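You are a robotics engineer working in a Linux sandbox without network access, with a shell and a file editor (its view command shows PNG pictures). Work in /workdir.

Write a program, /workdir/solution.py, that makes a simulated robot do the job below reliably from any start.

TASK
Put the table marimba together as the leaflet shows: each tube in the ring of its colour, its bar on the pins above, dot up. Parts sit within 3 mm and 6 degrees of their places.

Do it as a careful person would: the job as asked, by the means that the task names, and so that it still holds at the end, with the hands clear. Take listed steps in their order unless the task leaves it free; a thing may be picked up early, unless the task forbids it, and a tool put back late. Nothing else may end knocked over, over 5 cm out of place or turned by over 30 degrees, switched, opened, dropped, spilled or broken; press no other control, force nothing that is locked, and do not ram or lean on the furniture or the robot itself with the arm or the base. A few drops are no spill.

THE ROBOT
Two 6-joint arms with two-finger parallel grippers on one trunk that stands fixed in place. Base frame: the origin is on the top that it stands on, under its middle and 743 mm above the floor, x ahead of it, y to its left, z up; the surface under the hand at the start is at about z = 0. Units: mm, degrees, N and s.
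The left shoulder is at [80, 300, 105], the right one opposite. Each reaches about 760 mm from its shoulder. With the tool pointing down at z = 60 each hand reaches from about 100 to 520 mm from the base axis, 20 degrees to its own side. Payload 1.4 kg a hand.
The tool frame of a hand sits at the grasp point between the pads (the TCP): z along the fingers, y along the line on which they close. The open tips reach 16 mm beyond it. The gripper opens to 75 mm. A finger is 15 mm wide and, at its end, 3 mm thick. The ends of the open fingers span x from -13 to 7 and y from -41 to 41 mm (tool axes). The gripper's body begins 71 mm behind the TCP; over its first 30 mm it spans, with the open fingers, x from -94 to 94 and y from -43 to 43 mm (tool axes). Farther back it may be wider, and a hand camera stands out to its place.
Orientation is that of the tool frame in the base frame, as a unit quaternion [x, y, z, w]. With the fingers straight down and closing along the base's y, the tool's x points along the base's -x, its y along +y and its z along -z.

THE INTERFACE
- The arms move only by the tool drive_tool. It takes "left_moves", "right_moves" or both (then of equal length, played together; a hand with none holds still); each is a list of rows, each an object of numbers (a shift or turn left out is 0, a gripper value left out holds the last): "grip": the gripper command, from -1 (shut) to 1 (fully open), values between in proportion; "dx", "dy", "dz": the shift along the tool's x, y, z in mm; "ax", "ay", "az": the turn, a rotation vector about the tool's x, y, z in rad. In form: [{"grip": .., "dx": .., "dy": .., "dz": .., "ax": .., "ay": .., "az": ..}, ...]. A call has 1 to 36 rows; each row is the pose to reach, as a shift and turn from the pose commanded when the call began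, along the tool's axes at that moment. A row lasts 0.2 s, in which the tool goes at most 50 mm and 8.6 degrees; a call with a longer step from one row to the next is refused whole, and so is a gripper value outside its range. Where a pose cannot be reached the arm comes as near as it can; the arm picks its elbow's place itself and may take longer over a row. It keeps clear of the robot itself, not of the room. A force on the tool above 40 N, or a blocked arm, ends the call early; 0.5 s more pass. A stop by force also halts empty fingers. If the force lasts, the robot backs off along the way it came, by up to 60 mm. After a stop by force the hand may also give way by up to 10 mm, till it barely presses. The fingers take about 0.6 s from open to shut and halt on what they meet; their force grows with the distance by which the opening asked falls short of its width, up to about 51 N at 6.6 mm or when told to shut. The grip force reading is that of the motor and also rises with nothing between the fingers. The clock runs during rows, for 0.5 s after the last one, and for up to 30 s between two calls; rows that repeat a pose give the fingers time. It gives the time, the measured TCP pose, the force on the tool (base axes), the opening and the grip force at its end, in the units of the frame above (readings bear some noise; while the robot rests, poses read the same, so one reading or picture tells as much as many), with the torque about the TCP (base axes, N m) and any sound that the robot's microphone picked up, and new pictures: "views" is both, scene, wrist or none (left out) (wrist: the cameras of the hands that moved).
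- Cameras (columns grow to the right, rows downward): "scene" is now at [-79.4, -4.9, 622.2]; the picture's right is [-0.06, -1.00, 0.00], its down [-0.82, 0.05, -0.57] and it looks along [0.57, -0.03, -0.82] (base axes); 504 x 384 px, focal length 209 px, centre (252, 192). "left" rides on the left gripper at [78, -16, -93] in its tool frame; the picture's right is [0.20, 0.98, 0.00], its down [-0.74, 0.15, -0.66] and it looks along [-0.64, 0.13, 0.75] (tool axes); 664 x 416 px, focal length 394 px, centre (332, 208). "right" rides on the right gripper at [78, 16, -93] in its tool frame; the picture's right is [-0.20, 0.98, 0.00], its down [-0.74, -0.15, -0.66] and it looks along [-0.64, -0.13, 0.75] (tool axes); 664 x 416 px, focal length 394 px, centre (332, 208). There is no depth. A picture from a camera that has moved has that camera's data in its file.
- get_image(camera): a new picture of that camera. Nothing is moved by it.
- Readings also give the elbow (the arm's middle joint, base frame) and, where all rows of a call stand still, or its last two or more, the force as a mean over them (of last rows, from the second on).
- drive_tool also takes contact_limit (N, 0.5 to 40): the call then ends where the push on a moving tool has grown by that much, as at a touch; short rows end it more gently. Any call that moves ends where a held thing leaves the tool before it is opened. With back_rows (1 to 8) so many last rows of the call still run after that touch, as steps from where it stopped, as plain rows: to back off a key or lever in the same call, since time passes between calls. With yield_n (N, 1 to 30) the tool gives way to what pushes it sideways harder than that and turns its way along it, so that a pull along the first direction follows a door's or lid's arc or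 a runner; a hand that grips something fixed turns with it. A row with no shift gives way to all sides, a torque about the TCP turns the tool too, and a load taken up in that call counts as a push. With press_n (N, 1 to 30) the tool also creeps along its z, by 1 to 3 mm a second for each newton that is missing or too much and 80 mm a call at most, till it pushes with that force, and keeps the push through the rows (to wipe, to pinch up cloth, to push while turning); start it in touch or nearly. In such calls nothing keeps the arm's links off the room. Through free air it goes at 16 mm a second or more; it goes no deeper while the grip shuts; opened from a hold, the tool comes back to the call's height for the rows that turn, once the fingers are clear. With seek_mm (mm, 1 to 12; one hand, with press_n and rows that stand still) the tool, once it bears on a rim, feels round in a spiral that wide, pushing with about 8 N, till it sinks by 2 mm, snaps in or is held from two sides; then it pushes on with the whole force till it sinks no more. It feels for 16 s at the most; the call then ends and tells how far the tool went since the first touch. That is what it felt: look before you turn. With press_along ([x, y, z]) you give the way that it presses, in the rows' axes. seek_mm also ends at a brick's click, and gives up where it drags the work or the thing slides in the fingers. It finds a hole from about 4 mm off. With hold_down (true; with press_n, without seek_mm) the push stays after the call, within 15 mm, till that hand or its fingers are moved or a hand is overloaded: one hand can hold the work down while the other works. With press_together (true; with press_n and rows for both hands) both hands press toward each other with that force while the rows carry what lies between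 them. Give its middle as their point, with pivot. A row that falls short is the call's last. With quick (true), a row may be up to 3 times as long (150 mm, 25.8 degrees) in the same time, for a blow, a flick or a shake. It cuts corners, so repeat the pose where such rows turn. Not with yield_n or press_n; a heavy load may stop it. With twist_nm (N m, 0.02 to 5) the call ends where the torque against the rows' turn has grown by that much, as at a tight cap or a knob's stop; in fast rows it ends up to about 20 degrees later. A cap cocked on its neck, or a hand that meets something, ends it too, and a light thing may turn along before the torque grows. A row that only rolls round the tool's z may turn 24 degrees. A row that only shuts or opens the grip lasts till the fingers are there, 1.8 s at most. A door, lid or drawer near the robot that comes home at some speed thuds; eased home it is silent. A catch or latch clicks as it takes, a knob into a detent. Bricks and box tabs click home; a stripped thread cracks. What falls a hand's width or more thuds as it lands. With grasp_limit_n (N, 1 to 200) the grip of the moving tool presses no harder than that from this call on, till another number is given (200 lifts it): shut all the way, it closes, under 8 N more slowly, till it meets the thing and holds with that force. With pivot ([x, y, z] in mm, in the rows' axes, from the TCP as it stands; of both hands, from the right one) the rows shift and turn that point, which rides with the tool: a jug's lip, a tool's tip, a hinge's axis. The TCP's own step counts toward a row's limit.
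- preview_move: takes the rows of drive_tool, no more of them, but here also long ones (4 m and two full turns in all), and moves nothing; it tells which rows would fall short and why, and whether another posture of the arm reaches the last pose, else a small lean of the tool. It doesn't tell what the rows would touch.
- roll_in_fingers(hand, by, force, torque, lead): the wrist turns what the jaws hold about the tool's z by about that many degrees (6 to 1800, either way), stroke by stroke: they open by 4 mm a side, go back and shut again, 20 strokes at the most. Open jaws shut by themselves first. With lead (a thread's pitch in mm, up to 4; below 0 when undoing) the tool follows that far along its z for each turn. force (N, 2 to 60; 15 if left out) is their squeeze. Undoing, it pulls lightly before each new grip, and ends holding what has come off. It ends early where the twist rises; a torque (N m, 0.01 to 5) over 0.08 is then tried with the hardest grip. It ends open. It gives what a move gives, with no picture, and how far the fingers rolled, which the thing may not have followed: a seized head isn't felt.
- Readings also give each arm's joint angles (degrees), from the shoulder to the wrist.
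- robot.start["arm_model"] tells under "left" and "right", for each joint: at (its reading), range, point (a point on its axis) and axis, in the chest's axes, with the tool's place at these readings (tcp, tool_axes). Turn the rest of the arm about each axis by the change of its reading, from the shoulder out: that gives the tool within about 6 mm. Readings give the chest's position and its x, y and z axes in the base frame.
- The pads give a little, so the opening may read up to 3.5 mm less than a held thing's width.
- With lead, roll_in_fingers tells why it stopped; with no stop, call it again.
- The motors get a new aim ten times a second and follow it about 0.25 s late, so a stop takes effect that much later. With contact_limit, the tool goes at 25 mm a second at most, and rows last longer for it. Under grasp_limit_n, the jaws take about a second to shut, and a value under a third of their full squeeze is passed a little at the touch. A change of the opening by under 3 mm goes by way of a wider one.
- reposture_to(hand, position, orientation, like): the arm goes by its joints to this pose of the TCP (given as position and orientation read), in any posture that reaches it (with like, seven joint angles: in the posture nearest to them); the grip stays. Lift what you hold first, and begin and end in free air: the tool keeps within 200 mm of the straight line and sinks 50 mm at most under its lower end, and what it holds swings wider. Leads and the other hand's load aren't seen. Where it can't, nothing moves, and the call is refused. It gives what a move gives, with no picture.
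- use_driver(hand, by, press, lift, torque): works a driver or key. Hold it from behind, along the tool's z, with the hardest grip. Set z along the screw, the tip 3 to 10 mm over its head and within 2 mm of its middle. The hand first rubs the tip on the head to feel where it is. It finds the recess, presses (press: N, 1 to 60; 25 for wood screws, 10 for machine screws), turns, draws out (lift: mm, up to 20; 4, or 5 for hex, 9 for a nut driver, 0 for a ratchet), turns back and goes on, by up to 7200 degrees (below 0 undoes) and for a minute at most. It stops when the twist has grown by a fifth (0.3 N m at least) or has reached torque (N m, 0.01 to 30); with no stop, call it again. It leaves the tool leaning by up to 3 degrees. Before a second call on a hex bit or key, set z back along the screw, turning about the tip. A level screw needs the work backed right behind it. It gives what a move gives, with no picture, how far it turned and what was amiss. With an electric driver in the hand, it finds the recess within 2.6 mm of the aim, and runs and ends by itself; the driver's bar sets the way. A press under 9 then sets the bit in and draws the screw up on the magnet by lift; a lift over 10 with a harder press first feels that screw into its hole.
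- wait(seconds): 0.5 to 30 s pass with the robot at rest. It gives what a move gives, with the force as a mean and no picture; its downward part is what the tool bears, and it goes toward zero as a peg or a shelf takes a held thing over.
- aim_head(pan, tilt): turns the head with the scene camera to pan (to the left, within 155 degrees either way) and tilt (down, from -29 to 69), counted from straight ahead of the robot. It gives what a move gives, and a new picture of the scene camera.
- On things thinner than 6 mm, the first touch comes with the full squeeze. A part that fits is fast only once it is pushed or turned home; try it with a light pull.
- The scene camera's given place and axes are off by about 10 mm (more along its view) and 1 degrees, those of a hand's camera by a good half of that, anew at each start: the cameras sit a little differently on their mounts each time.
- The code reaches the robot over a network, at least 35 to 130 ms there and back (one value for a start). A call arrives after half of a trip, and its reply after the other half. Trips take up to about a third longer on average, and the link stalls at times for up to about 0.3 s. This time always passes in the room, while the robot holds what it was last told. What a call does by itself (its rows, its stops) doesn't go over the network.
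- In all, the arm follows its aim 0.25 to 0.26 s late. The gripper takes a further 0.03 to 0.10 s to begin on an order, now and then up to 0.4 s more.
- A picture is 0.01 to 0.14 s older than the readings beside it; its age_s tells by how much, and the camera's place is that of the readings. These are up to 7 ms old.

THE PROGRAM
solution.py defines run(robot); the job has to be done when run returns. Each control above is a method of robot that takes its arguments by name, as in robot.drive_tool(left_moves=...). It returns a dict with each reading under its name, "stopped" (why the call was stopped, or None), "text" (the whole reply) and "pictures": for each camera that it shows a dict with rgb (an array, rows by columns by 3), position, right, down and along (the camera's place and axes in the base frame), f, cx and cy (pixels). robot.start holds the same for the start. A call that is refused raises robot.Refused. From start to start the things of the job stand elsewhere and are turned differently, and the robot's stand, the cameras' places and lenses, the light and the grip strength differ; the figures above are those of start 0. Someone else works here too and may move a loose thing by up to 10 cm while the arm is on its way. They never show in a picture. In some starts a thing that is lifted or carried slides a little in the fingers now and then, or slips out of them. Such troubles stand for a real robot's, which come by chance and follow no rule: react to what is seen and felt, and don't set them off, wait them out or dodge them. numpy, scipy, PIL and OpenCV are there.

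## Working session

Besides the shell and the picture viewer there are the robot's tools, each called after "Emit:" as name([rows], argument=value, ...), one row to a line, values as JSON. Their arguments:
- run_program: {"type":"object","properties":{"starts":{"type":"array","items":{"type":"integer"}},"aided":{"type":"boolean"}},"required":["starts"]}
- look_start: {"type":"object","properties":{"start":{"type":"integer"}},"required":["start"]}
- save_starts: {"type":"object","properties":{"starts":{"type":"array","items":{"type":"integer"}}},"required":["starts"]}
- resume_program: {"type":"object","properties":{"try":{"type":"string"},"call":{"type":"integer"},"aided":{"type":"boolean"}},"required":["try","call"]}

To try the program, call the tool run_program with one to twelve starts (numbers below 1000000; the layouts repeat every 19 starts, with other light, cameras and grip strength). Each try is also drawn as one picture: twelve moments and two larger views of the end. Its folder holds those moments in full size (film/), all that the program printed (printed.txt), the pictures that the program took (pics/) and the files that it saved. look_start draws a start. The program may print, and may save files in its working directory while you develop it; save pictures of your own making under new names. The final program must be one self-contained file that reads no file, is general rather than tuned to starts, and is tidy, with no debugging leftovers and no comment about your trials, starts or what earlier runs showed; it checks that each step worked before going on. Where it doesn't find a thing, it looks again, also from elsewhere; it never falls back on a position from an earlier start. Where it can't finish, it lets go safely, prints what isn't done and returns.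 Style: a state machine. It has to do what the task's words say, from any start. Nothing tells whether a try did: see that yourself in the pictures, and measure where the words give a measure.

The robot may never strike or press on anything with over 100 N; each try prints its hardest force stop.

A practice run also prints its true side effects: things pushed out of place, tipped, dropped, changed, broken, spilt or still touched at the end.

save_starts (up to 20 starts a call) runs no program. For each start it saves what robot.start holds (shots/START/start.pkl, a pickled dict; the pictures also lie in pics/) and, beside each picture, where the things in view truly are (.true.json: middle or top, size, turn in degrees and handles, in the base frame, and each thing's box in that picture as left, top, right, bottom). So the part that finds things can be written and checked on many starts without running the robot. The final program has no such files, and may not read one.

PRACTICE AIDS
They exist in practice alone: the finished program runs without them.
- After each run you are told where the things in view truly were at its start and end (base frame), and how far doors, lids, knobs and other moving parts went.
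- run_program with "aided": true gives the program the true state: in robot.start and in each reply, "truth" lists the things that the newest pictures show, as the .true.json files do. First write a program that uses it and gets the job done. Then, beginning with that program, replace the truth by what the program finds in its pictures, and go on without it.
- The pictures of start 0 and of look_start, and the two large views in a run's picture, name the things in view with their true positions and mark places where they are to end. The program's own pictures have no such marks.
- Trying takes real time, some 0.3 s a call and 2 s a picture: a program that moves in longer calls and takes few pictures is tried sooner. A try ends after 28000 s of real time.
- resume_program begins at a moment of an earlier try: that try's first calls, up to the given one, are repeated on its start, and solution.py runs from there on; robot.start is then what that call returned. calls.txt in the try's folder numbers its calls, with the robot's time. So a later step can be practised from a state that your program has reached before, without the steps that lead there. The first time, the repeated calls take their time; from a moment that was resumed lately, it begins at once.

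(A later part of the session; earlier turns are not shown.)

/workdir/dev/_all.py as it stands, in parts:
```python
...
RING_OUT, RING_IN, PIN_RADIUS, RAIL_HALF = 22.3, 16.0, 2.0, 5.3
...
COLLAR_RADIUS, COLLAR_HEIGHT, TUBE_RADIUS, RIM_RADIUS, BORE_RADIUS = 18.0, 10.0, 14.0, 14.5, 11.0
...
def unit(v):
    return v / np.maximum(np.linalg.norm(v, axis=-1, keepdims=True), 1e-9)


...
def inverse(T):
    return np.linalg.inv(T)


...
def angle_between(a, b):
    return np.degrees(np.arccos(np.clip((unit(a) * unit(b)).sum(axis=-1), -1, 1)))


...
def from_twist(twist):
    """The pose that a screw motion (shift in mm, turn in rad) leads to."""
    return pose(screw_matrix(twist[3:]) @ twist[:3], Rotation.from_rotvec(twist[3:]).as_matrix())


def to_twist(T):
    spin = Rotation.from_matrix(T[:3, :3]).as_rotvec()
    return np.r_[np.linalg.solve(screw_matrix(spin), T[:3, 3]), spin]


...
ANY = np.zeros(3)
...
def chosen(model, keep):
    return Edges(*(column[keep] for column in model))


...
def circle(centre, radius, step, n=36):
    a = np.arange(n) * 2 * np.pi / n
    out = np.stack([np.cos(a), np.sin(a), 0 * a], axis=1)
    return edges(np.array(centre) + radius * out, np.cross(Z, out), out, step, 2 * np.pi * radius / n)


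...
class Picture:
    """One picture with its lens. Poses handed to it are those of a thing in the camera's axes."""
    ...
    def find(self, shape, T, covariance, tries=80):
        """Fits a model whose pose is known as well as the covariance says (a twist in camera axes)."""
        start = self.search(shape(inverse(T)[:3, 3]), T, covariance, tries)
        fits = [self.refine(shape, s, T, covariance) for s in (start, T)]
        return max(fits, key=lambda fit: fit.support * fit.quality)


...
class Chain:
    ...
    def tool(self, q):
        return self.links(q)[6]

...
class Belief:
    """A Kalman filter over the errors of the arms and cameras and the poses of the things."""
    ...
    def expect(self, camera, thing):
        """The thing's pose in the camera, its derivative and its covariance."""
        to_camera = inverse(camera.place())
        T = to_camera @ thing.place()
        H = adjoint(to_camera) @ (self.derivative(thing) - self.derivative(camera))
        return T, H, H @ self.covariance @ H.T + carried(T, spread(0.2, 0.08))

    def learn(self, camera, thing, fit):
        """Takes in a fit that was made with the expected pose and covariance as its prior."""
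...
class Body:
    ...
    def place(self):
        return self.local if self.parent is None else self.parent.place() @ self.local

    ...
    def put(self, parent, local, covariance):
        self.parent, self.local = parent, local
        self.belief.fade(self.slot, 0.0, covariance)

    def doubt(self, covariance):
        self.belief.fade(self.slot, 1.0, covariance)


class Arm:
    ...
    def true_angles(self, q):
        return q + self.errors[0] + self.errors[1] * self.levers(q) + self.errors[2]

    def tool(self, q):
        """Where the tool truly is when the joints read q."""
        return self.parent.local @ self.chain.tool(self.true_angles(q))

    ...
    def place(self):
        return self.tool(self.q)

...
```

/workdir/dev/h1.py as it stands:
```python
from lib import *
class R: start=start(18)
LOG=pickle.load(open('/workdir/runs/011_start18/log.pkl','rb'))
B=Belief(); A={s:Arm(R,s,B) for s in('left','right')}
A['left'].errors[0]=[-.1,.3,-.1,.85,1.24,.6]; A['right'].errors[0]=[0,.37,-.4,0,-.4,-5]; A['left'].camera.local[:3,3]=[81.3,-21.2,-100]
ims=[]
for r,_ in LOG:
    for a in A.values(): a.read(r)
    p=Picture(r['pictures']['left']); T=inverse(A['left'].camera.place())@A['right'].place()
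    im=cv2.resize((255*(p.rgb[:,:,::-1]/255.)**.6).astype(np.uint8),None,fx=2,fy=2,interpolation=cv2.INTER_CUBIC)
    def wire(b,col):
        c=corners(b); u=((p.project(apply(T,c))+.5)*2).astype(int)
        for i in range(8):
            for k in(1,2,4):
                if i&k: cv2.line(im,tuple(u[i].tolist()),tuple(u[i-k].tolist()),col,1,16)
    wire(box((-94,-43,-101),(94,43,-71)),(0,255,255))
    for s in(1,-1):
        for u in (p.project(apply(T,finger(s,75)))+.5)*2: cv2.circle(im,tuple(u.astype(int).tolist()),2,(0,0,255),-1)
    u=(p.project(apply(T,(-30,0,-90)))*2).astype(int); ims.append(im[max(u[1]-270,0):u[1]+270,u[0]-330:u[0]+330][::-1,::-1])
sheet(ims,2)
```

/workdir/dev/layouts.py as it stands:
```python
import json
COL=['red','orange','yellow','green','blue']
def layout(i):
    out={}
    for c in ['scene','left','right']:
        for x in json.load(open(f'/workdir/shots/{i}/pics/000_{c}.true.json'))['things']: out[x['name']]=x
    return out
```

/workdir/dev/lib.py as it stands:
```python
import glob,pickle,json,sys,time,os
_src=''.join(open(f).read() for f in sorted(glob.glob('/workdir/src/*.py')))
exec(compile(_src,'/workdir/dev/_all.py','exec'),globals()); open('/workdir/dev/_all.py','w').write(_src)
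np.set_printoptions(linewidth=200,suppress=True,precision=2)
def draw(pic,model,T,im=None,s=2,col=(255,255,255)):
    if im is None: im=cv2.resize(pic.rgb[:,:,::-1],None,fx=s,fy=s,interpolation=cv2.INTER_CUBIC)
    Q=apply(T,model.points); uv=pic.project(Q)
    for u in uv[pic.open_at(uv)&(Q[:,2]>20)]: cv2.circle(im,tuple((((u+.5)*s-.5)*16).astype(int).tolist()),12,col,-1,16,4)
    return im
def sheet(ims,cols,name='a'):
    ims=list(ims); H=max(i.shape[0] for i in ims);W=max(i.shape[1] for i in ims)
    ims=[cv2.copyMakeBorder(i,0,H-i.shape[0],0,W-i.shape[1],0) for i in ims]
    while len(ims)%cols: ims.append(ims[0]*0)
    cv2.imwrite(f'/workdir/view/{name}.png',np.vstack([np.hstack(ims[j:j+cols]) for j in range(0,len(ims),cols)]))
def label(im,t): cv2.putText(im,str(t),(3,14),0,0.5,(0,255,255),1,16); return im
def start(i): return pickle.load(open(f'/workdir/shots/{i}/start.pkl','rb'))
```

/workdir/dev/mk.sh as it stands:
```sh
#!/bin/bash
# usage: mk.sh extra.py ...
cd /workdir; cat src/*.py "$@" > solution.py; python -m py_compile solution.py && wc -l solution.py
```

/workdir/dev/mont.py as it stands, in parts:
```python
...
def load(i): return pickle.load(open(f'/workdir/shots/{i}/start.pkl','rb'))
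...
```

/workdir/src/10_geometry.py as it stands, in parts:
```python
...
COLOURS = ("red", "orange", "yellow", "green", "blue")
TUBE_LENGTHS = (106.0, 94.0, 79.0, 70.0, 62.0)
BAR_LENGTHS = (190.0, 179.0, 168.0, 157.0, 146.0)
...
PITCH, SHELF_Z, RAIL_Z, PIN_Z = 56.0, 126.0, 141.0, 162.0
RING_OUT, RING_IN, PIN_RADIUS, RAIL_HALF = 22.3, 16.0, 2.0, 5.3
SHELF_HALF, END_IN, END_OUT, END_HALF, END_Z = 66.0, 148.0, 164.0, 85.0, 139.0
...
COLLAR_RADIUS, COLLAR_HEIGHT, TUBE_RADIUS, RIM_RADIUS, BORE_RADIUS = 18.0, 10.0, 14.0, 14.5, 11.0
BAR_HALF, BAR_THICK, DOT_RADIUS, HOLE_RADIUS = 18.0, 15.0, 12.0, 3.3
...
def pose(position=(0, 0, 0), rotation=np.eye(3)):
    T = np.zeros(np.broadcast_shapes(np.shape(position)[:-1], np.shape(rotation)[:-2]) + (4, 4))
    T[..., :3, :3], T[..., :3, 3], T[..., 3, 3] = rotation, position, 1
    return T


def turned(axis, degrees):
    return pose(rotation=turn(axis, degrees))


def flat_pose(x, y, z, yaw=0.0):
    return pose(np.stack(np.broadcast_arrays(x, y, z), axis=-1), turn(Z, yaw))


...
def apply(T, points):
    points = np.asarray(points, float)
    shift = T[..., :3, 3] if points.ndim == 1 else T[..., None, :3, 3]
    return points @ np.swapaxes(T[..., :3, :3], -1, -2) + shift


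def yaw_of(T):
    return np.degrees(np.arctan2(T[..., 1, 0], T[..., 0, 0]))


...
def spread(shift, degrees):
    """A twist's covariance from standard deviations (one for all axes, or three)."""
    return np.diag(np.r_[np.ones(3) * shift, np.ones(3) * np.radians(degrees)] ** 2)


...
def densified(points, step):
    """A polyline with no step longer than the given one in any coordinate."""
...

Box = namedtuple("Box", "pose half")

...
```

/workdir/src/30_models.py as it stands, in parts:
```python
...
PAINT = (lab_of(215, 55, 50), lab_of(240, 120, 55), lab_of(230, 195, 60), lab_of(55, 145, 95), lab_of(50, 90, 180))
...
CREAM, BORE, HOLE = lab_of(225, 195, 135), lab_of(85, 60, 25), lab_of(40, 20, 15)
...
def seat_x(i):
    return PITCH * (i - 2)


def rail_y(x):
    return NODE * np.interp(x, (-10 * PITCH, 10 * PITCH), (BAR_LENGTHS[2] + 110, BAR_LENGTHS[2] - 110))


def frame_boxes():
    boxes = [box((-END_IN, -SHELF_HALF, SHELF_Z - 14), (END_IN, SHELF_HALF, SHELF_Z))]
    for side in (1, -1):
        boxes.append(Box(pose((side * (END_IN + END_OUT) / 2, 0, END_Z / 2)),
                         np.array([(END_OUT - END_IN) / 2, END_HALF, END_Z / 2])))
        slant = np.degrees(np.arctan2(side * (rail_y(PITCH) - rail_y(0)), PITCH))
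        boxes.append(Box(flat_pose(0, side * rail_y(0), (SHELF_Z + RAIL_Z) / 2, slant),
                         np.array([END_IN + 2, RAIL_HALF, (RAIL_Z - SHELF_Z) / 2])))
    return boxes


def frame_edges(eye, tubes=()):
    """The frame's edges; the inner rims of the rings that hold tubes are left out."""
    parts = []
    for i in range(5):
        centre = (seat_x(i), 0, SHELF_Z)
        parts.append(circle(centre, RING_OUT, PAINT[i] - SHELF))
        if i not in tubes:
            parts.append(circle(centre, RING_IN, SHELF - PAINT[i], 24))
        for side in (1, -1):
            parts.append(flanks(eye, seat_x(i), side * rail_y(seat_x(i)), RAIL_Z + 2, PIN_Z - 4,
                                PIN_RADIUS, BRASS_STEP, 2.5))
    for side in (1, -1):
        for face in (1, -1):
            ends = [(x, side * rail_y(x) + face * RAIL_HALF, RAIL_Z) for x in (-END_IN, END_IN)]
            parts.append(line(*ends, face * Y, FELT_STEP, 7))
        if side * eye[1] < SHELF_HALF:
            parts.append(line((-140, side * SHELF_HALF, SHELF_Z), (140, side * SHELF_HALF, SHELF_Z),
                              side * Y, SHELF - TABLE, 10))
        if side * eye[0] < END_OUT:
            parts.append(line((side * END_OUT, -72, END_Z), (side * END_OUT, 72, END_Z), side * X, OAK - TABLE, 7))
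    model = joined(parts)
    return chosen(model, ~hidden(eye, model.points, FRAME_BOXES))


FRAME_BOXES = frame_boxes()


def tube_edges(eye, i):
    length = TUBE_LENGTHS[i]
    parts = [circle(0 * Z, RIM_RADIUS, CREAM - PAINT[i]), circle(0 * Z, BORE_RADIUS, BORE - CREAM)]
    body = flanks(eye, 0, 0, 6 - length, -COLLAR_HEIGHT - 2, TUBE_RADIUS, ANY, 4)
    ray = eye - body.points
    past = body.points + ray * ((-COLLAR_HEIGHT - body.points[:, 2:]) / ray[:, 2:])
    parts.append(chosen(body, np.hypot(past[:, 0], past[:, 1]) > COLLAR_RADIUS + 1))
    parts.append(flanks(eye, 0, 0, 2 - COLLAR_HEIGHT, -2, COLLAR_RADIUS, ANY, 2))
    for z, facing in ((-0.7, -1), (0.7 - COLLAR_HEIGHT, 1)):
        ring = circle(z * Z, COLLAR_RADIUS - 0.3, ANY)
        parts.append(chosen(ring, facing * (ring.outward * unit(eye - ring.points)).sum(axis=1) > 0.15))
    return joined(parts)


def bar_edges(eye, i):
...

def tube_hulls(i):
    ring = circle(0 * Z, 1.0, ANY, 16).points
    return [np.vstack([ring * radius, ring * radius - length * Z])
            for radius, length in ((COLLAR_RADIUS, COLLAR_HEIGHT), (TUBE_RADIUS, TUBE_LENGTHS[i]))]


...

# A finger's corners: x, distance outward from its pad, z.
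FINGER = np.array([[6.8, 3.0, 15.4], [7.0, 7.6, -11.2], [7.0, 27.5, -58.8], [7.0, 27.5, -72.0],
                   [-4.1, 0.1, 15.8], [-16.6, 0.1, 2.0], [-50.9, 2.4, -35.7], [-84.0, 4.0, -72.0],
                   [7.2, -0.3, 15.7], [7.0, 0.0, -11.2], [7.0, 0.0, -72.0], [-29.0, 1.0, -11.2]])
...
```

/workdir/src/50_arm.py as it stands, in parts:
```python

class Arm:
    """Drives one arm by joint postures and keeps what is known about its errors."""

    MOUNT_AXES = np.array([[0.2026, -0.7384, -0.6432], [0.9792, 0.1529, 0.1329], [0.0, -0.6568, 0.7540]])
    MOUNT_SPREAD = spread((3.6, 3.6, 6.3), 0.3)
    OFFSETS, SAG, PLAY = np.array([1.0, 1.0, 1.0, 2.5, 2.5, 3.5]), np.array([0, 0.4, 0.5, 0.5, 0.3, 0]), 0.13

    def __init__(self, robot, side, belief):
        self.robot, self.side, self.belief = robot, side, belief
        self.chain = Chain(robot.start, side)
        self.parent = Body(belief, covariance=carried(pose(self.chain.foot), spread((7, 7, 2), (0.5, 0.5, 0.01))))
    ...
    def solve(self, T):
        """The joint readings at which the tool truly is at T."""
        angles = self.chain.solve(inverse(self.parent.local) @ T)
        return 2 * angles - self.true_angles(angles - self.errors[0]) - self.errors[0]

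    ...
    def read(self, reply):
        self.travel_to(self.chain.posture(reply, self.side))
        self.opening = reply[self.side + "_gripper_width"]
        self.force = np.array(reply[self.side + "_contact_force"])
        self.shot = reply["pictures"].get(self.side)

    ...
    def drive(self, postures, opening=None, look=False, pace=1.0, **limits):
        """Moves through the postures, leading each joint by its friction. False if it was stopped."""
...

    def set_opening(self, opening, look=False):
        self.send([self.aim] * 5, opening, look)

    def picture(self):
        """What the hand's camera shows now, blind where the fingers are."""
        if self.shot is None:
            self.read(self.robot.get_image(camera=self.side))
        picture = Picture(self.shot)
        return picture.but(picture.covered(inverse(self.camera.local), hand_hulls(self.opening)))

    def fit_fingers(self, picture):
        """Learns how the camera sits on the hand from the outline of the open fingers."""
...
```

View /workdir/view/a.png

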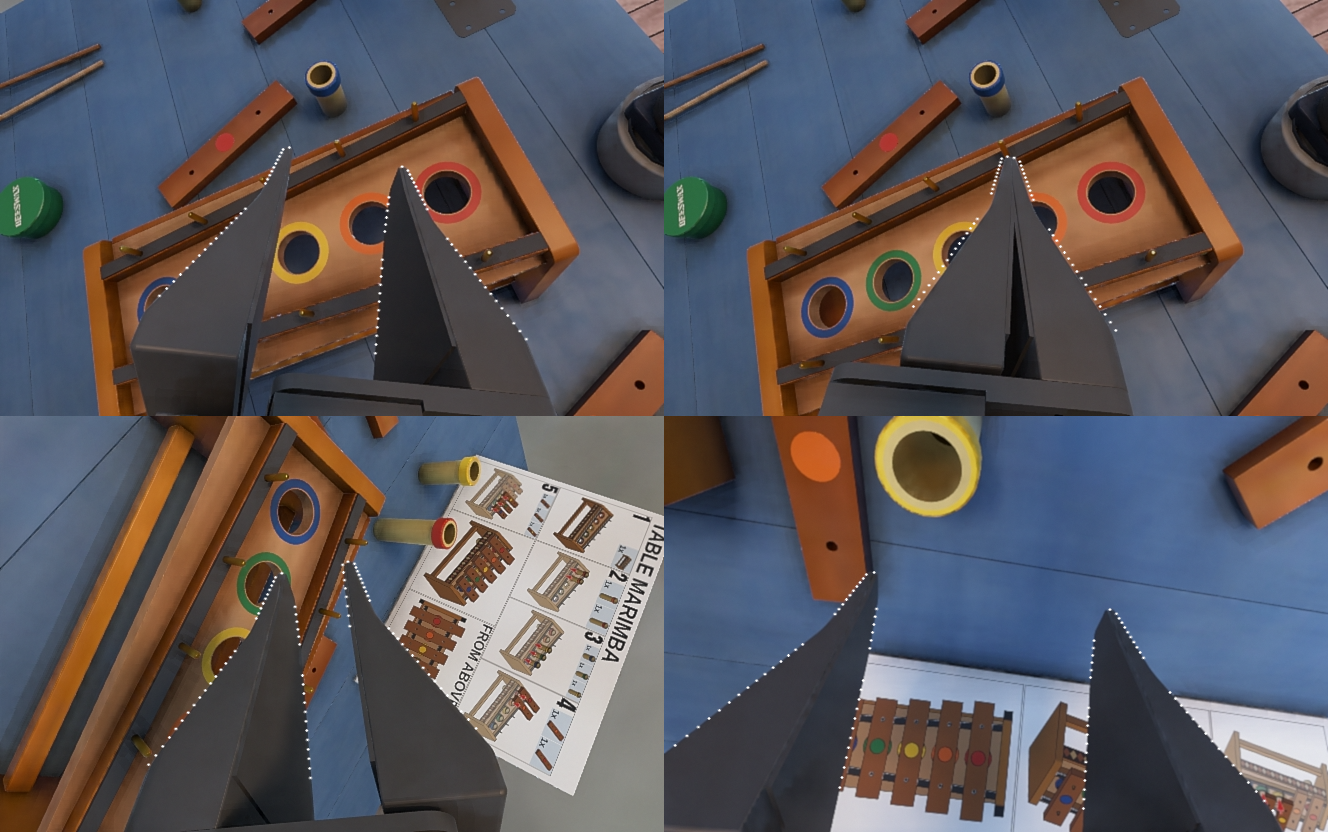

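```bash
cd /workdir/dev && python - <<'E'
s=open('../src/50_arm.py').read()
s=s.replace("self.read(self.robot.get_image(camera=self.side))",'self.shot = self.robot.get_image(camera=self.side)["pictures"][self.side]')
open('../src/50_arm.py','w').write(s)
s=open('h1.py').read()
s=s.replace("for r,_ in LOG:\n    for a in A.values(): a.read(r)","print(LOG[0][0].keys())\nfor (r,_),roll in zip(LOG,(0,90,-90,45)):\n    A['right'].q=np.array([32.3,-1.1,72.5,53.6,91.9,roll]); A['left'].q=A['left'].chain.solve(Picture(r['pictures']['left']).told@inverse(Arm(R,'left',Belief()).camera.local))")
open('h1.py','w').write(s)
E
python h1.py
```

```text
dict_keys(['stopped', 'text', 'taken', 'truth', 'pictures'])
```

View /workdir/view/a.png

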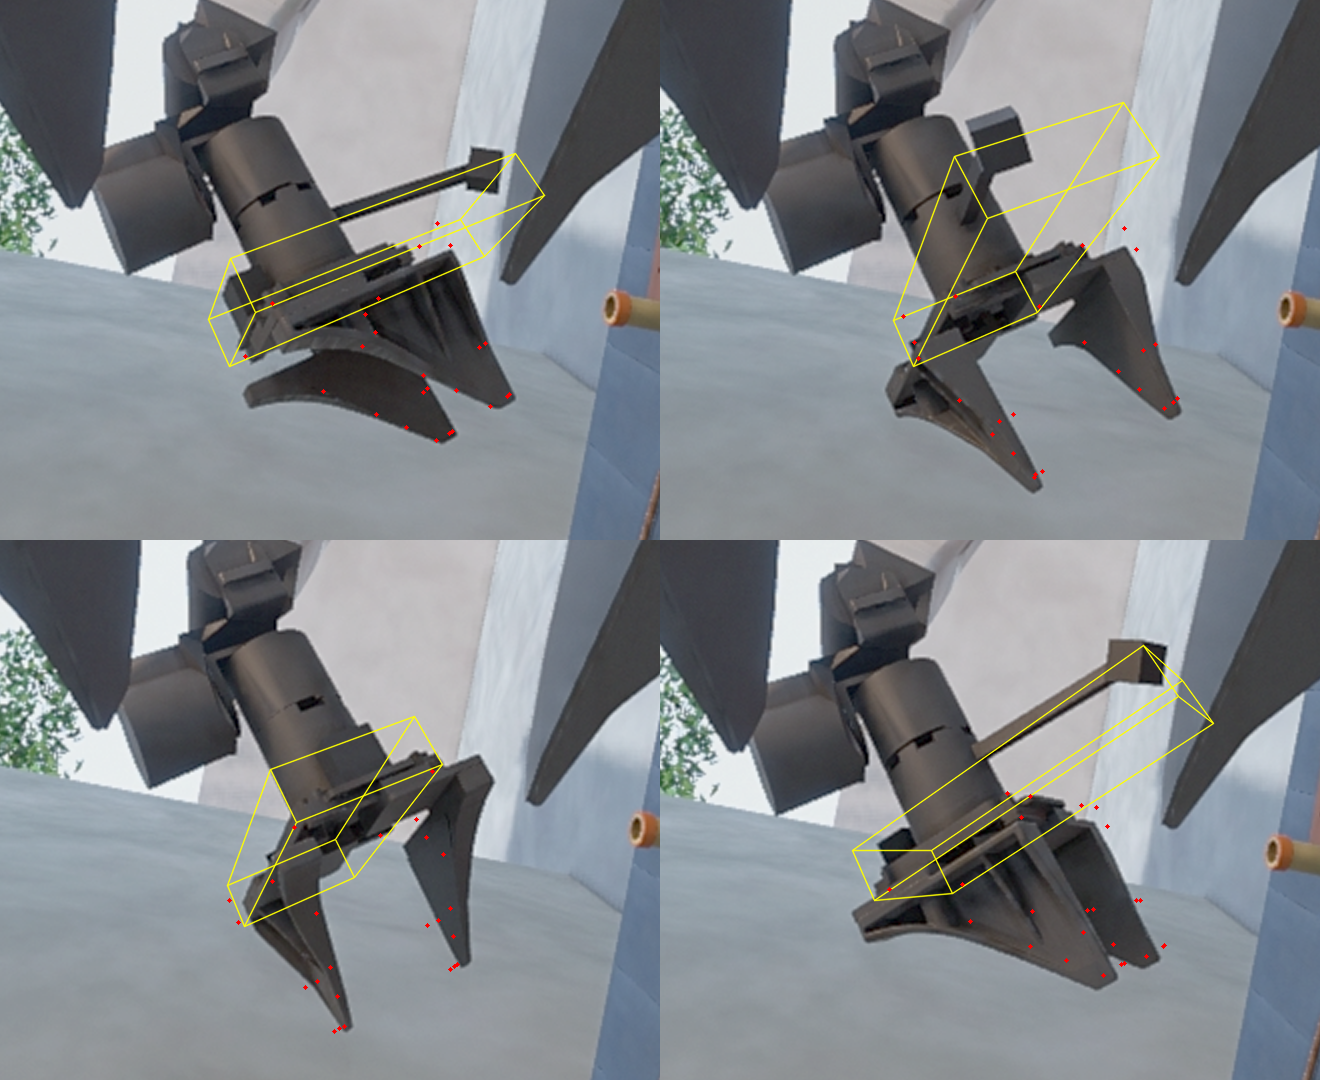

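```bash
cd /workdir && python - <<'E'
s=open('src/10_geometry.py').read()
s=s[:s.index('Box = namedtuple')]+'''# A box with its half sizes, or an upright cylinder within that box.
Solid = namedtuple("Solid", "pose half round", defaults=[False])


def box(low, high):
    low, high = np.array(low, float), np.array(high, float)
    return Solid(pose((low + high) / 2), (high - low) / 2)


def cylinder(x, y, low, high, radius):
    return Solid(pose((x, y, (low + high) / 2)), np.array([radius, radius, (high - low) / 2]), True)


def corners(solid):
    return apply(solid.pose, np.array(list(itertools.product((-1, 1), repeat=3))) * solid.half)


def moved(T, solids):
    return [solid._replace(pose=T @ solid.pose) for solid in solids]


def hidden(eye, points, solids, grown=-0.6):
    """Which of the points lie behind one of the solids."""
    result = np.zeros(len(points), bool)
    for solid in solids:
        T = inverse(solid.pose)
        start, half = apply(T, eye), np.maximum(solid.half + grown, 0.1)
        ray = apply(T, points) - start
        ray[np.abs(ray) < 1e-9] = 1e-9
        t0, t1 = (-half - start) / ray, (half - start) / ray
        near, far = np.minimum(t0, t1).max(axis=1), np.maximum(t0, t1).min(axis=1)
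        if solid.round:
            speed = (ray[:, :2] ** 2).sum(axis=1)
            middle = -(ray[:, :2] @ start[:2]) / speed
            within = np.sqrt(np.maximum(middle ** 2 - (start[:2] @ start[:2] - half[0] ** 2) / speed, 0))
            near, far = np.maximum(near, middle - within), np.minimum(far, middle + within)
        result |= (near < far) & (near < 1) & (far > 0)
    return result


def clearance(points, solids, enough=60.0):
    """Each point's distance from the nearest solid, below zero inside, and no more than enough."""
    flat = points.reshape(-1, 3)
    result = np.full(len(flat), enough)
    for solid in solids if len(flat) else ():
        d = (flat - solid.pose[:3, 3]) @ solid.pose[:3, :3]
        beyond = np.abs(d) - solid.half
        close = np.flatnonzero((beyond[:, 0] < enough) & (beyond[:, 1] < enough) & (beyond[:, 2] < enough))
        beyond = beyond[close]
        if solid.round:
            beyond = np.c_[np.hypot(d[close, 0], d[close, 1]) - solid.half[0], beyond[:, 2]]
        distance = np.linalg.norm(np.maximum(beyond, 0), axis=1) + np.minimum(beyond.max(axis=1), 0)
        result[close] = np.minimum(result[close], distance)
    return result.reshape(points.shape[:-1])
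'''
open('src/10_geometry.py','w').write(s)
s=open('src/30_models.py').read()
a=s.index('def frame_boxes():'); b=s.index('def frame_edges')
s=s[:a]+'''def frame_solids():
    solids = [box((-END_IN, -SHELF_HALF, SHELF_Z - 14), (END_IN, SHELF_HALF, SHELF_Z))]
    for side in (1, -1):
        middle = side * (END_IN + END_OUT) / 2
        solids.append(Solid(pose((middle, 0, END_Z / 2)), np.array([(END_OUT - END_IN) / 2, END_HALF, END_Z / 2])))
        slant = np.degrees(np.arctan2(side * (rail_y(PITCH) - rail_y(0)), PITCH))
        solids.append(Solid(flat_pose(0, side * rail_y(0), (SHELF_Z + RAIL_Z) / 2, slant),
                            np.array([END_IN + 2, RAIL_HALF, (RAIL_Z - SHELF_Z) / 2])))
    return solids


FRAME_SOLIDS = frame_solids()
PINS = [cylinder(seat_x(i), side * rail_y(seat_x(i)), RAIL_Z, PIN_Z, PIN_RADIUS) for i in range(5) for side in (1, -1)]


'''+s[b:]
s=s.replace("FRAME_BOXES = frame_boxes()\n\n\n","").replace("FRAME_BOXES","FRAME_SOLIDS")
a=s.index('def tube_hulls'); b=s.index("# A finger's corners")
s=s[:a]+s[b:]
s=s.replace("[-84.0, 4.0, -72.0]","[-98.0, 4.0, -52.0]")
s+='''

# Balls (x, y, z, radius) that cover a finger, with y counted outward from its pad, and the rest of the hand.
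FINGER_BALLS = np.array([[4.5, 1.5, 13.5, 2.5], [-3, 1.5, 13.5, 2.5], [3, 2.5, 2, 4], [-12, 2.5, 1, 4], [2, 4, -12, 5],
                         [-25, 4, -14, 5], [-1, 9, -32, 9], [-42, 6, -35, 7], [-5, 15, -58, 14],
                         [-35, 13, -58, 13], [-65, 9, -52, 11], [-90, 7, -56, 10]])
HAND_BALLS = np.array([[x, y, -80, 20] for x in (-78, -44, -8) for y in (-26, 26)]
                      + [[-44, 0, -110, 32], [-44, 0, -150, 34], [15, -5, -108, 10], [50, -10, -105, 10],
                         [86, -17, -101, 22]], float)
LINK_BALLS = {1: np.array([[0, 0, z, 45] for z in (130, 200, 264)], float),
              2: np.array([[-25, 0, z, 48] for z in (60, 125, 190)], float),
              3: np.array([[0, 0, 0, 45], [0, 0, 74, 38], [-50, 0, 74, 42]], float)}
'''
open('src/30_models.py','w').write(s)
E
cat > src/47_things.py <<'E'


# ---------------------------------------------------------------- the things of the job

def standing(shift, degrees):
    """The covariance of a thing that rests on the table."""
    return spread((shift, shift, 0.3), (0.05, 0.05, degrees))


def pinch(point, pitch, spot):
    """The tool, tipped about its closing line, with the spot between its pads at the point."""
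    return pose(point) @ turned(Y, 180 - pitch) @ pose(-np.array(spot))


def tip_drop(pitch):
    """How far the fingertips reach below the TCP."""
    return apply(turned(Y, pitch), [(7, 0, 16), (-5, 0, 16)])[:, 2].max()


class Thing(Body):
    """A rigid thing with its solids and its edges. found tells whether its pose is known."""

    found = False

    def obstacles(self):
        return moved(self.place(), self.solids) if self.found else []


class Frame(Thing):
    name, width = "frame", END_OUT - END_IN
    solids = FRAME_SOLIDS + PINS

    def edges(self, eye):
        return frame_edges(eye)


class Part(Thing):
    """A tube or a bar. grasps are tool poses in its axes; spins are the turns that leave it as it is."""

    def __init__(self, belief, index):
        super().__init__(belief)
        self.index, self.name = index, f"{COLOURS[index]} {type(self).__name__.lower()}"

    def on_table(self, x, y, yaw=0.0):
        return flat_pose(x, y, self.height, yaw)


class Tube(Part):
    width, spins = 2 * COLLAR_RADIUS, turned(Z, np.arange(0, 360, 10.0))

    def __init__(self, belief, index):
        super().__init__(belief, index)
        self.height = TUBE_LENGTHS[index]
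        self.seat = pose((seat_x(index), 0, SHELF_Z + COLLAR_HEIGHT))
        self.entry = self.height - COLLAR_HEIGHT
        self.solids = [cylinder(0, 0, -COLLAR_HEIGHT, 0, COLLAR_RADIUS), cylinder(0, 0, -self.height, 0, TUBE_RADIUS)]
        self.balls = np.array([[0, 0, -z, TUBE_RADIUS] for z in np.linspace(8, self.height - TUBE_RADIUS, 5)])
        pitches = np.arange(-20, 46, 5.0)
        self.grasps = np.array([pinch(-COLLAR_HEIGHT / 2 * Z, p, (-3, 0, 3)) for p in pitches])
        self.grasp_costs = (pitches / 25) ** 2

    def edges(self, eye):
        return tube_edges(eye, self.index)


class Bar(Part):
    width, spins = 2 * BAR_HALF, turned(Z, np.array([0.0, 180.0]))

    def __init__(self, belief, index):
        super().__init__(belief, index)
        self.height, half = BAR_THICK, BAR_LENGTHS[index] / 2
        self.seat = flat_pose(seat_x(index), 0, RAIL_Z + BAR_THICK, 90)
        self.entry = PIN_Z - RAIL_Z
        self.solids = [box((-half, -BAR_HALF, -BAR_THICK), (half, BAR_HALF, 0))]
        self.balls = np.array([[x, y, -7.5, 7.5] for x in np.linspace(7 - half, half - 7, 7) for y in (-11, 11)])
        ways = np.array(list(itertools.product(np.arange(-24, 37, 4.0), np.arange(-36, 25, 12.0))))
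        self.grasps = np.array([pinch((along, 0, tip_drop(p) + 2 - BAR_THICK), p, (0, 0, 0)) for p, along in ways])
        self.grasp_costs = (ways[:, 0] / 22) ** 2 + ((ways[:, 1] + 6) / 24) ** 2

    def edges(self, eye):
        return bar_edges(eye, self.index)
E
cat > src/55_plan.py <<'E'


# ---------------------------------------------------------------- planning

MAST = [cylinder(-40, 0, 0, 700, 45), cylinder(0, 0, 0, 60, 55)]


def arm_foot(arm):
    x, y, _ = arm.chain.foot
    return [cylinder(x, y, 0, 150, 55), box((x - 38, y - 102, 0), (x + 38, y + 102, 14))]


def arm_balls(arm, q, opening, load=None):
    """Centres and radii of the balls that cover the arm and what it holds; those of the hand come first."""
    links = [arm.parent.local @ T for T in arm.chain.links(arm.true_angles(q))]
    finger = FINGER_BALLS + [0, opening / 2, 0, 0]
    hand = [finger, finger * [1, -1, 1, 1], HAND_BALLS * [1, arm.chain.sign, 1, 1]]
    if load is not None:
        hand.append(np.c_[apply(load.local, load.balls[:, :3]), load.balls[:, 3]])
    groups = [(links[6], np.vstack(hand))] + [(links[j], LINK_BALLS[j]) for j in (3, 2, 1)]
    return (np.concatenate([apply(T, balls[:, :3]) for T, balls in groups], axis=-2),
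            np.concatenate([balls[:, 3] for _, balls in groups]))


def room_for(arm, q, obstacles, opening, load=None):
    """For each posture, the gaps to the nearest obstacle and to the table."""
    centres, radii = arm_balls(arm, q, opening, load)
    gaps = (clearance(centres, obstacles, 90.0) - radii).min(axis=-1)
    hand, sizes = centres[..., :-6, :], radii[:-6]
    own = clearance(hand, arm_foot(arm), 90.0) - sizes
    upper_arm = np.linalg.norm(hand[..., None, :] - centres[..., None, -3:-1, :], axis=-1) - sizes[:, None] - 45
    gaps = np.minimum(gaps, np.minimum(own.min(axis=-1), upper_arm.min(axis=(-1, -2))))
    return gaps, (hand[..., 2] - sizes).min(axis=-1)


def stretch_costs(arm, tools, obstacles, opening, least_gap=2.0):
    """How awkward each sequence of tool poses (along the first axis) is; infinite where it can't be done."""
    q = arm.solve(tools)
    margin = arm.chain.margin(q).min(axis=0)
    costs = np.where(margin > 2.5, 3 * np.clip(1 - margin / 14, 0, 1) ** 2, np.inf)
    possible = np.isfinite(costs)
    if obstacles is not None and possible.any():
        gap, height = (v.min(axis=0) for v in room_for(arm, q[:, possible], obstacles, opening))
        crowding = 4 * np.clip(1 - gap / 25, 0, 1) ** 2 + ((q[0, possible, 4] - 90) / 50) ** 2
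        costs[possible] += np.where((gap > least_gap) & (height > 0), crowding, np.inf)
    return costs


def find_path(arm, goal, obstacles, load=None):
    """Postures that lead to the goal well above the table and clear of everything, or None."""
    rng = np.random.default_rng(0)
    ends = np.array([arm.q, goal])
    end_gaps, end_heights = room_for(arm, ends, obstacles, arm.opening, load)
    paths = [ends]
    for _ in range(250):
        size = rng.uniform(0.1, 1)
        rise = size * rng.uniform((0, -40, -30, -20, 0, 0), (0, 0, 20, 10, 0, 0), (2, 6))
        detour = rng.normal(0, 1, 6) * (10, 15, 15, 15, 20, 20) * size * (rng.random() < 0.5)
        via = np.clip(ends + rise, arm.chain.low + 3, arm.chain.high - 3)
        middle = np.clip(via.mean(axis=0) + detour, arm.chain.low + 3, arm.chain.high - 3)
        paths.append(np.array([ends[0], via[0], middle, via[1], ends[1]]))
    paths.sort(key=lambda path: np.linalg.norm(np.diff(path, axis=0) * (1, 1, 1, 0.6, 0.4, 0.3), axis=1).sum())
    for wanted, slope, floor in ((30, 0.2, 125), (15, 0.05, 40)):
        for path in paths:
            q = densified(path, 2.5)
            if arm.chain.margin(q).min() < min(2.0, arm.chain.margin(ends).min()) - 0.1:
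                continue
            tips = arm.tool(q)[:, :3, 3]
            away = np.linalg.norm(tips[:, None] - tips[[0, -1]], axis=2)
            gaps, heights = room_for(arm, q, obstacles, arm.opening, load)
            if (np.all(gaps > np.minimum(wanted, (end_gaps - 3 + slope * away).min(axis=1)))
                    and np.all(heights > np.minimum(floor, (end_heights - 3 + 2 * slope * away).min(axis=1)))):
                return path[1:]
    return None
E
cat > dev/feas2.py <<'E'
from lib import *
from layouts import *
def truth_world(i):
    class R: start=start(i)
    B=Belief(); arms=[Arm(R,s,B) for s in('left','right')]; L=layout(i)
    F=Frame(B); fr=L['marimba frame']; F.local=flat_pose(*fr['centre'][:2],0,fr['yaw']); F.found=True
    parts=[Tube(B,k) for k in range(5)]+[Bar(B,k) for k in range(5)]
    for p in parts:
        t=L.get(COL[p.index]+('-collared tube' if isinstance(p,Tube) else '-dotted bar'))
        if t: p.local=p.on_table(*t['centre'][:2],t['yaw']+90); p.found=True
    return arms,F,parts
def place_costs(a,p,F,obs):
    T=(F@p.seat@p.spins)[None]@p.grasps[:,None]
    return stretch_costs(a,np.array([pose((0,0,p.entry+6))@T,pose((0,0,12 if isinstance(p,Tube) else 0))@T]),obs,50,-3).min(1)+p.grasp_costs
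def pick_costs(a,p,obs):
    T=(p.local@p.spins)[None]@p.grasps[:,None]
    return stretch_costs(a,np.array([T,T@pose((0,0,-70)),pose((0,0,30))@T]),obs,65).min(1)
if __name__=='__main__':
  for i in range(19):
    arms,F,parts=truth_world(i); out=[]; t=time.time()
    for n,p in enumerate(parts):
        obs=MAST+F.obstacles()
        pl=np.array([place_costs(a,p,F.local,obs) for a in arms])
        if not p.found: out.append(f'?{pl.min():4.1f}'); continue
        pk=np.array([pick_costs(a,p,obs+[o for q in parts[n+1:] for o in q.obstacles()]) for a in arms])
        c=(pl+pk).min(1)
        out.append('LR'[c.argmin()]+f'{c.min():4.1f}' if np.isfinite(c.min()) else 'NOPIK' if np.isinf(pk.min()) else f'~{pl.min():4.1f}')
    print(i,F.local[:2,3],round(yaw_of(F.local)),' '.join(out),round(time.time()-t,1))
E
cd dev && python feas2.py
```

```text
0 [ 446. -158.] -176 ~ 6.7 ? 5.1 R 4.4 R 6.1 ? 3.7 ~ inf ~ inf ~ inf R 3.4 R 3.9 0.9
1 [350. 183.] 156 L 4.9 L 4.9 L 4.0 L 3.9 L 5.7 ~ inf ~ inf ~ 5.7 R 5.4 ~ 6.2 1.0
2 [336. -14.] -89 L 4.5 R 4.9 L 4.4 R 5.6 ? 3.8 L 2.6 NOPIK R 2.1 ~ 1.4 ~ 2.4 0.9
3 [289. 115.] 89 L 4.6 L 4.6 L 5.0 L 3.9 L 4.0 R 7.3 L 2.3 L 2.1 ~ 1.1 L 2.3 0.9
4 [ 513. -133.] 179 ~ inf R 6.8 R 7.6 R 7.4 R 4.0 ~ inf ~ inf ~ inf R 5.5 R 4.2 1.0
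5 [292. 183.] -91 L 5.2 L 4.5 L 5.4 L 4.4 R 4.4 ~ 2.3 L 4.6 ~ 1.1 L 1.3 L 2.8 1.0
6 [329.  47.] 177 R 6.8 R 5.5 L 4.2 L 4.2 R 4.0 ~ 4.3 L 3.2 R 3.3 R 1.7 L 2.5 1.1
7 [306.   0.] 104 L 6.1 ? 4.4 L 4.3 ? 4.0 R 5.1 R 5.3 ~ 1.3 R 1.6 L 5.9 L 3.1 0.9
8 [531. 205.] 3 L 4.6 L 5.0 ~ 5.2 L 6.1 ~ inf L 6.5 ~ inf ~ inf ~ inf ~ inf 0.8
9 [251.  77.] 175 ? 4.6 R 4.9 L 4.0 ? 3.9 R 4.0 R 3.8 L 2.5 R 1.5 R 1.7 L 2.4 1.0
10 [333. 160.] -177 L 4.9 L 8.4 L 4.0 L 4.0 L 4.0 L 7.5 L 3.1 R 5.4 L 8.3 L 3.1 1.0
11 [319.  69.] -102 ? 4.5 R 6.2 R 6.0 L 5.2 R 4.0 ~ 2.2 L 1.1 L 1.3 L10.4 L 3.4 1.0
12 [290. 153.] -1 L 5.2 L 4.5 ? 4.0 NOPIK L 5.6 R 3.1 L 2.7 NOPIK L 3.2 L 8.5 0.9
13 [247.  30.] -9 L 4.5 R 4.4 L 4.4 L 4.0 ? 4.1 R 2.3 L 1.2 R 1.3 R 1.6 L 4.2 1.0
14 [450. -81.] 176 ? 7.9 R 5.8 L 6.8 R 6.9 ? 3.9 ~ inf ~ inf R 2.9 R 2.5 L 4.1 0.8
15 [260. -42.] -44 R 5.4 R 4.4 L 4.5 L 4.5 ? 3.8 R 2.5 L 4.3 R 2.4 R 2.1 ~ 2.3 0.9
16 [528.  -8.] 0 R 5.4 R 6.1 L 7.7 ~ inf ~ inf ~ 4.6 ~ inf ~ inf ~ inf ~ inf 0.9
17 [391. 192.] -127 NOPIK L 4.4 L 4.4 L 4.0 R 8.3 L 2.9 NOPIK L 1.7 L 1.1 L 2.3 1.1
18 [320. -10.] -2 L 4.5 R 4.4 L 4.4 L 4.4 R 4.7 R 2.3 R 1.5 R 3.0 R 2.5 L 5.8 1.1
```

```bash
cd /workdir/dev && cat > top.py <<'E'
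from feas2 import *
def topview(i,F,parts,extra=(),s=.42):
    im=np.full((int(1000*s),int(1500*s),3),255,np.uint8)
    def uv(P): return (np.c_[(800-P[:,1]),(850-P[:,0])]*s).astype(np.int32)
    def solid(o,col):
        P=corners(o) if not o.round else apply(o.pose,circle(0*Z,o.half[0],ANY).points)
        cv2.fillConvexPoly(im,cv2.convexHull(uv(P)),col,16)
    for o in MAST+[x for a in ARMS for x in arm_foot(a)]: solid(o,(120,120,120))
    for o in F.obstacles(): solid(o,(120,170,220))
    for o in extra: solid(o,(200,200,200))
    C=[(0,0,255),(0,140,255),(0,210,230),(0,160,0),(255,0,0)]
    for k in range(5): solid(moved(F.place(),[cylinder(seat_x(k),0,0,1,14)])[0],C[k])
    for p in parts:
        for o in p.obstacles(): solid(o,C[p.index])
    cv2.putText(im,str(i),(5,20),0,.7,(0,0,0),2); cv2.rectangle(im,(0,0),im.shape[1::-1],(0,0,0),1); return im
ARMS=truth_world(0)[0]
if __name__=='__main__':
    ims=[]
    for i in (0,1,2,4,8,12,14,16,17):
        arms,F,parts=truth_world(i); L=layout(i).get('leaflet')
        ims.append(topview(i,F,parts,moved(flat_pose(*L['centre'][:2],0,L['yaw']),[box((-210,-96,0),(210,96,1))]) if L else [],.33))
    sheet(ims,3)
E
python top.py
```

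```text
(no output)
```

View /workdir/view/a.png

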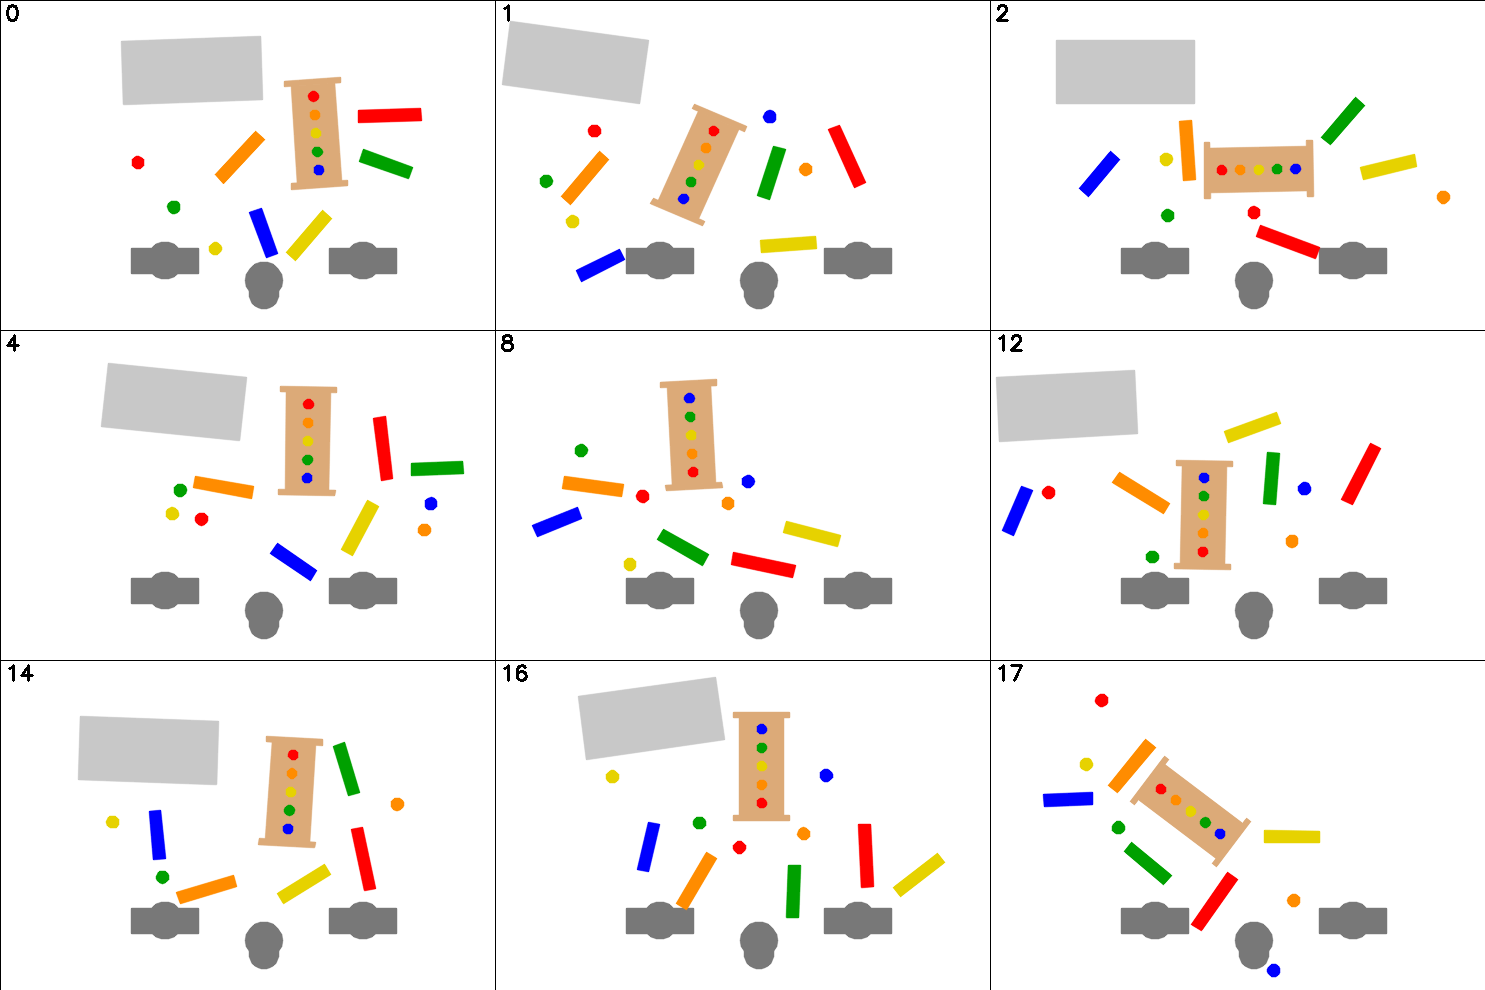

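```bash
cd /workdir && python - <<'E'
s=open('src/30_models.py').read()
s=s.replace('''def frame_edges(eye, tubes=()):
    """The frame's edges; the inner rims of the rings that hold tubes are left out."""
''','''def frame_edges(eye):
''').replace('''        if i not in tubes:
            parts.append(circle(centre, RING_IN''','''        parts.append(circle(centre, RING_IN''')
s=s.replace('''    parts = [circle(0 * Z, RIM_RADIUS, CREAM - PAINT[i]), circle(0 * Z, BORE_RADIUS, BORE - CREAM)]
''','''    parts = [circle(0 * Z, RIM_RADIUS, CREAM - PAINT[i]), circle(0 * Z, BORE_RADIUS, BORE - CREAM)]
    parts = parts if unit(eye)[2] > 0.15 else []
''')
open('src/30_models.py','w').write(s)
s=open('src/50_arm.py').read()
s=s.replace('''    def set_opening(''','''    def line_to(self, T, **options):
        """Moves the tool straight to a pose."""
        start = self.place()
        twist = to_twist(inverse(start) @ T)
        postures = self.solve(np.array([start @ from_twist(twist * t) for t in (0.25, 0.5, 0.75, 1.0)]))
        if self.chain.margin(postures[-1]) < -1.5 or np.isnan(postures).any():
            raise Trouble("a pose is out of reach")
        return self.drive(np.clip(postures, self.chain.low + 0.5, self.chain.high - 0.5), **options)

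    def settle(self, T, points, tolerance, tries=4):
        """Moves to a pose, and again until the points (tool axes) are there; heights count half."""
        for _ in range(tries):
            self.line_to(T)
            if miss(self.place(), T, points) < tolerance:
                break

    def set_opening(''')
s=s.replace('''

class Arm:''','''

class Trouble(Exception):
    """A step that did not work out."""


def miss(T, goal, points):
    return np.linalg.norm((apply(T, points) - apply(goal, points)) * (1, 1, 0.5), axis=-1).max()


class Arm:''')
open('src/50_arm.py','w').write(s)
E
cat > dev/e5.py <<'E'

import pickle,time
LOG=[]
def run(robot):
    B=Belief(); arms=[Arm(robot,s,B) for s in('left','right')]; rng=np.random.default_rng(0)
    F=Frame(B); parts=[Tube(B,k) for k in range(5)]+[Bar(B,k) for k in range(5)]; things=[F]+parts
    def truth(th,r):
        name='marimba frame' if th is F else COLOURS[th.index]+('-collared tube' if isinstance(th,Tube) else '-dotted bar')
        return next((t for t in r['truth'] if t['name']==name),None)
    for a in arms: a.fit_fingers(a.picture()); a.drive([a.q-[0,35,0,0,0,0]])
    r=robot.get_image(camera='scene')
    for th in things:
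        t=truth(th,r) or truth(th,robot.start)
        if t: th.put(None,flat_pose(*t['centre'][:2],0,t['yaw']) if th is F else th.on_table(*t['centre'][:2],t['yaw']+90),standing(3,1)); th.found=True
    def obstacles(a,*but): return MAST+arm_foot(arms[a is arms[0]])+[s for th in things if th not in but for s in th.obstacles()]
    def observe(a,th,tag=''):
        pic=a.picture(); T,_,S=B.expect(a.camera,th)
        others=moved(inverse(th.place()),[s for o in things if o is not th for s in o.obstacles()])
        def shape(eye):
            m=th.edges(eye); return chosen(m,~hidden(eye,m.points,others,1.0))
        f=pic.find(shape,T,S); x=to_twist(f.pose@inverse(T)); d=inverse(T)@f.pose
        print(' ',tag,th.name,'q',round(f.quality,2),round(f.support),'chi',round(x@np.linalg.solve(S,x),1),(to_twist(d)*[1,1,1,57,57,57]).round(1))
        LOG.append(dict(tag=tag,name=th.name,shot=a.shot,blind=pic.blind,T=T,S=S,fit=tuple(f),others=[tuple(o) for o in others],side=a.side))
        if f.quality>.45: B.learn(a.camera,th,f)
    def travel(a,q,load=None,**kw):
        p=find_path(a,q,obstacles(a,load),load); a.drive(p,**kw)
    for a in arms:
        Q=rng.uniform([-20,-30,25,30,40,-100],[80,60,130,80,140,100],(20000,6)); T=a.tool(Q); v=apply(inverse(T@a.camera.local),F.local[:3,3]+[0,0,126])
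        Q=Q[(np.abs(v[:,0])<60)&(np.abs(v[:,1]+50)<40)&(v[:,2]<330)&(v[:,2]>150)]; g,h=room_for(a,Q,obstacles(a),75); Q=Q[(g>40)&(h>130)]
        for q in Q[:4]: travel(a,q,look=True); observe(a,F,'cal')
        travel(a,np.array([-20,-20,80,60,90,0.]))
    for p in [parts[k] for k in(0,1,4,5,6)]:
        best=None
        for a in arms:
            T=(F.place()@p.seat@p.spins)[None]@p.grasps[:,None]
            pl=stretch_costs(a,np.array([pose((0,0,p.entry+6))@T,pose((0,0,13*isinstance(p,Tube)))@T]),obstacles(a,p),50,-3)
            T=(p.local@p.spins)[None]@p.grasps[:,None]
            pk=stretch_costs(a,np.array([T,T@pose((0,0,-70)),pose((0,0,30))@T]),obstacles(a,p),65)
            c=pl.min(1)+pk.min(1)+p.grasp_costs; g=c.argmin()
            if best is None or c[g]<best[0]: best=(c[g],a,p.grasps[g],p.spins[pk[g].argmin()],p.spins[pl[g].argmin()])
        c,a,G,s1,s2=best; print(p.name,a.side,round(c,1),G[:3,3].round(0),round(angle_between(G[:3,2],-Z)))
        tips=np.array([[0,30,15],[0,-30,15.]])
        goal=lambda back:p.place()@s1@G@pose((0,0,-back))
        travel(a,a.solve(goal(70)),opening=65,look=True); observe(a,p,'look')
        a.settle(goal(30),tips,1.5); observe(a,p,'near')
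        a.settle(goal(0),tips,1.2); observe(a,p,'at'); print('  miss',miss(a.place(),goal(0),tips))
        a.set_opening(0); print('  width',a.opening); L=inverse(a.place())@p.place()@s1; print('  local-G',(to_twist(G@L)*[1,1,1,57,57,57]).round(1))
        p.put(a,inverse(G),spread((2,1,2),(1,1.5,1)))
        a.line_to(pose((0,0,30))@a.place(),look=True); observe(a,p,'held')
        goal=lambda up:pose((0,0,up))@F.place()@p.seat@s2@inverse(p.local)
        key=apply(p.local,[[0,0,-p.height]] if isinstance(p,Tube) else [[50,0,-15],[-50,0,-15]])
        travel(a,a.solve(goal(p.entry+20)@pose((0,0,-50))),p,look=True); p.doubt(spread(.5,.3)); observe(a,p,'held'); observe(a,F,'over')
        for k in range(3):
            a.settle(goal(p.entry+5),key,.7); observe(a,p,'held'); observe(a,F,'hover'); m=miss(a.place(),goal(p.entry+5),key); print('  miss',round(m,2))
            if m<.9: break
        a.line_to(goal(p.entry-8),look=True,pace=.3); observe(a,p,'held'); observe(a,F,'engage'); print('  off',(apply(a.place(),key)-apply(goal(p.entry-8),key)).round(1).tolist(),a.force)
        end=13*isinstance(p,Tube); a.line_to(goal(end),look=True,pace=.5); observe(a,p,'held'); observe(a,F,'down'); print('  off',(apply(a.place(),key)-apply(goal(end),key)).round(1).tolist(),a.force)
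        a.set_opening(50); p.put(F,p.seat@s2,spread(1,1)); a.line_to(a.place()@pose((0,0,-60)),look=True); observe(a,F,'after'); observe(a,p,'seated')
        travel(a,np.array([-20,-20,80,60,90,0.]))
        pickle.dump(LOG,open('log.pkl','wb'))
E
dev/mk.sh dev/e5.py
```

```text
1044 solution.py
```

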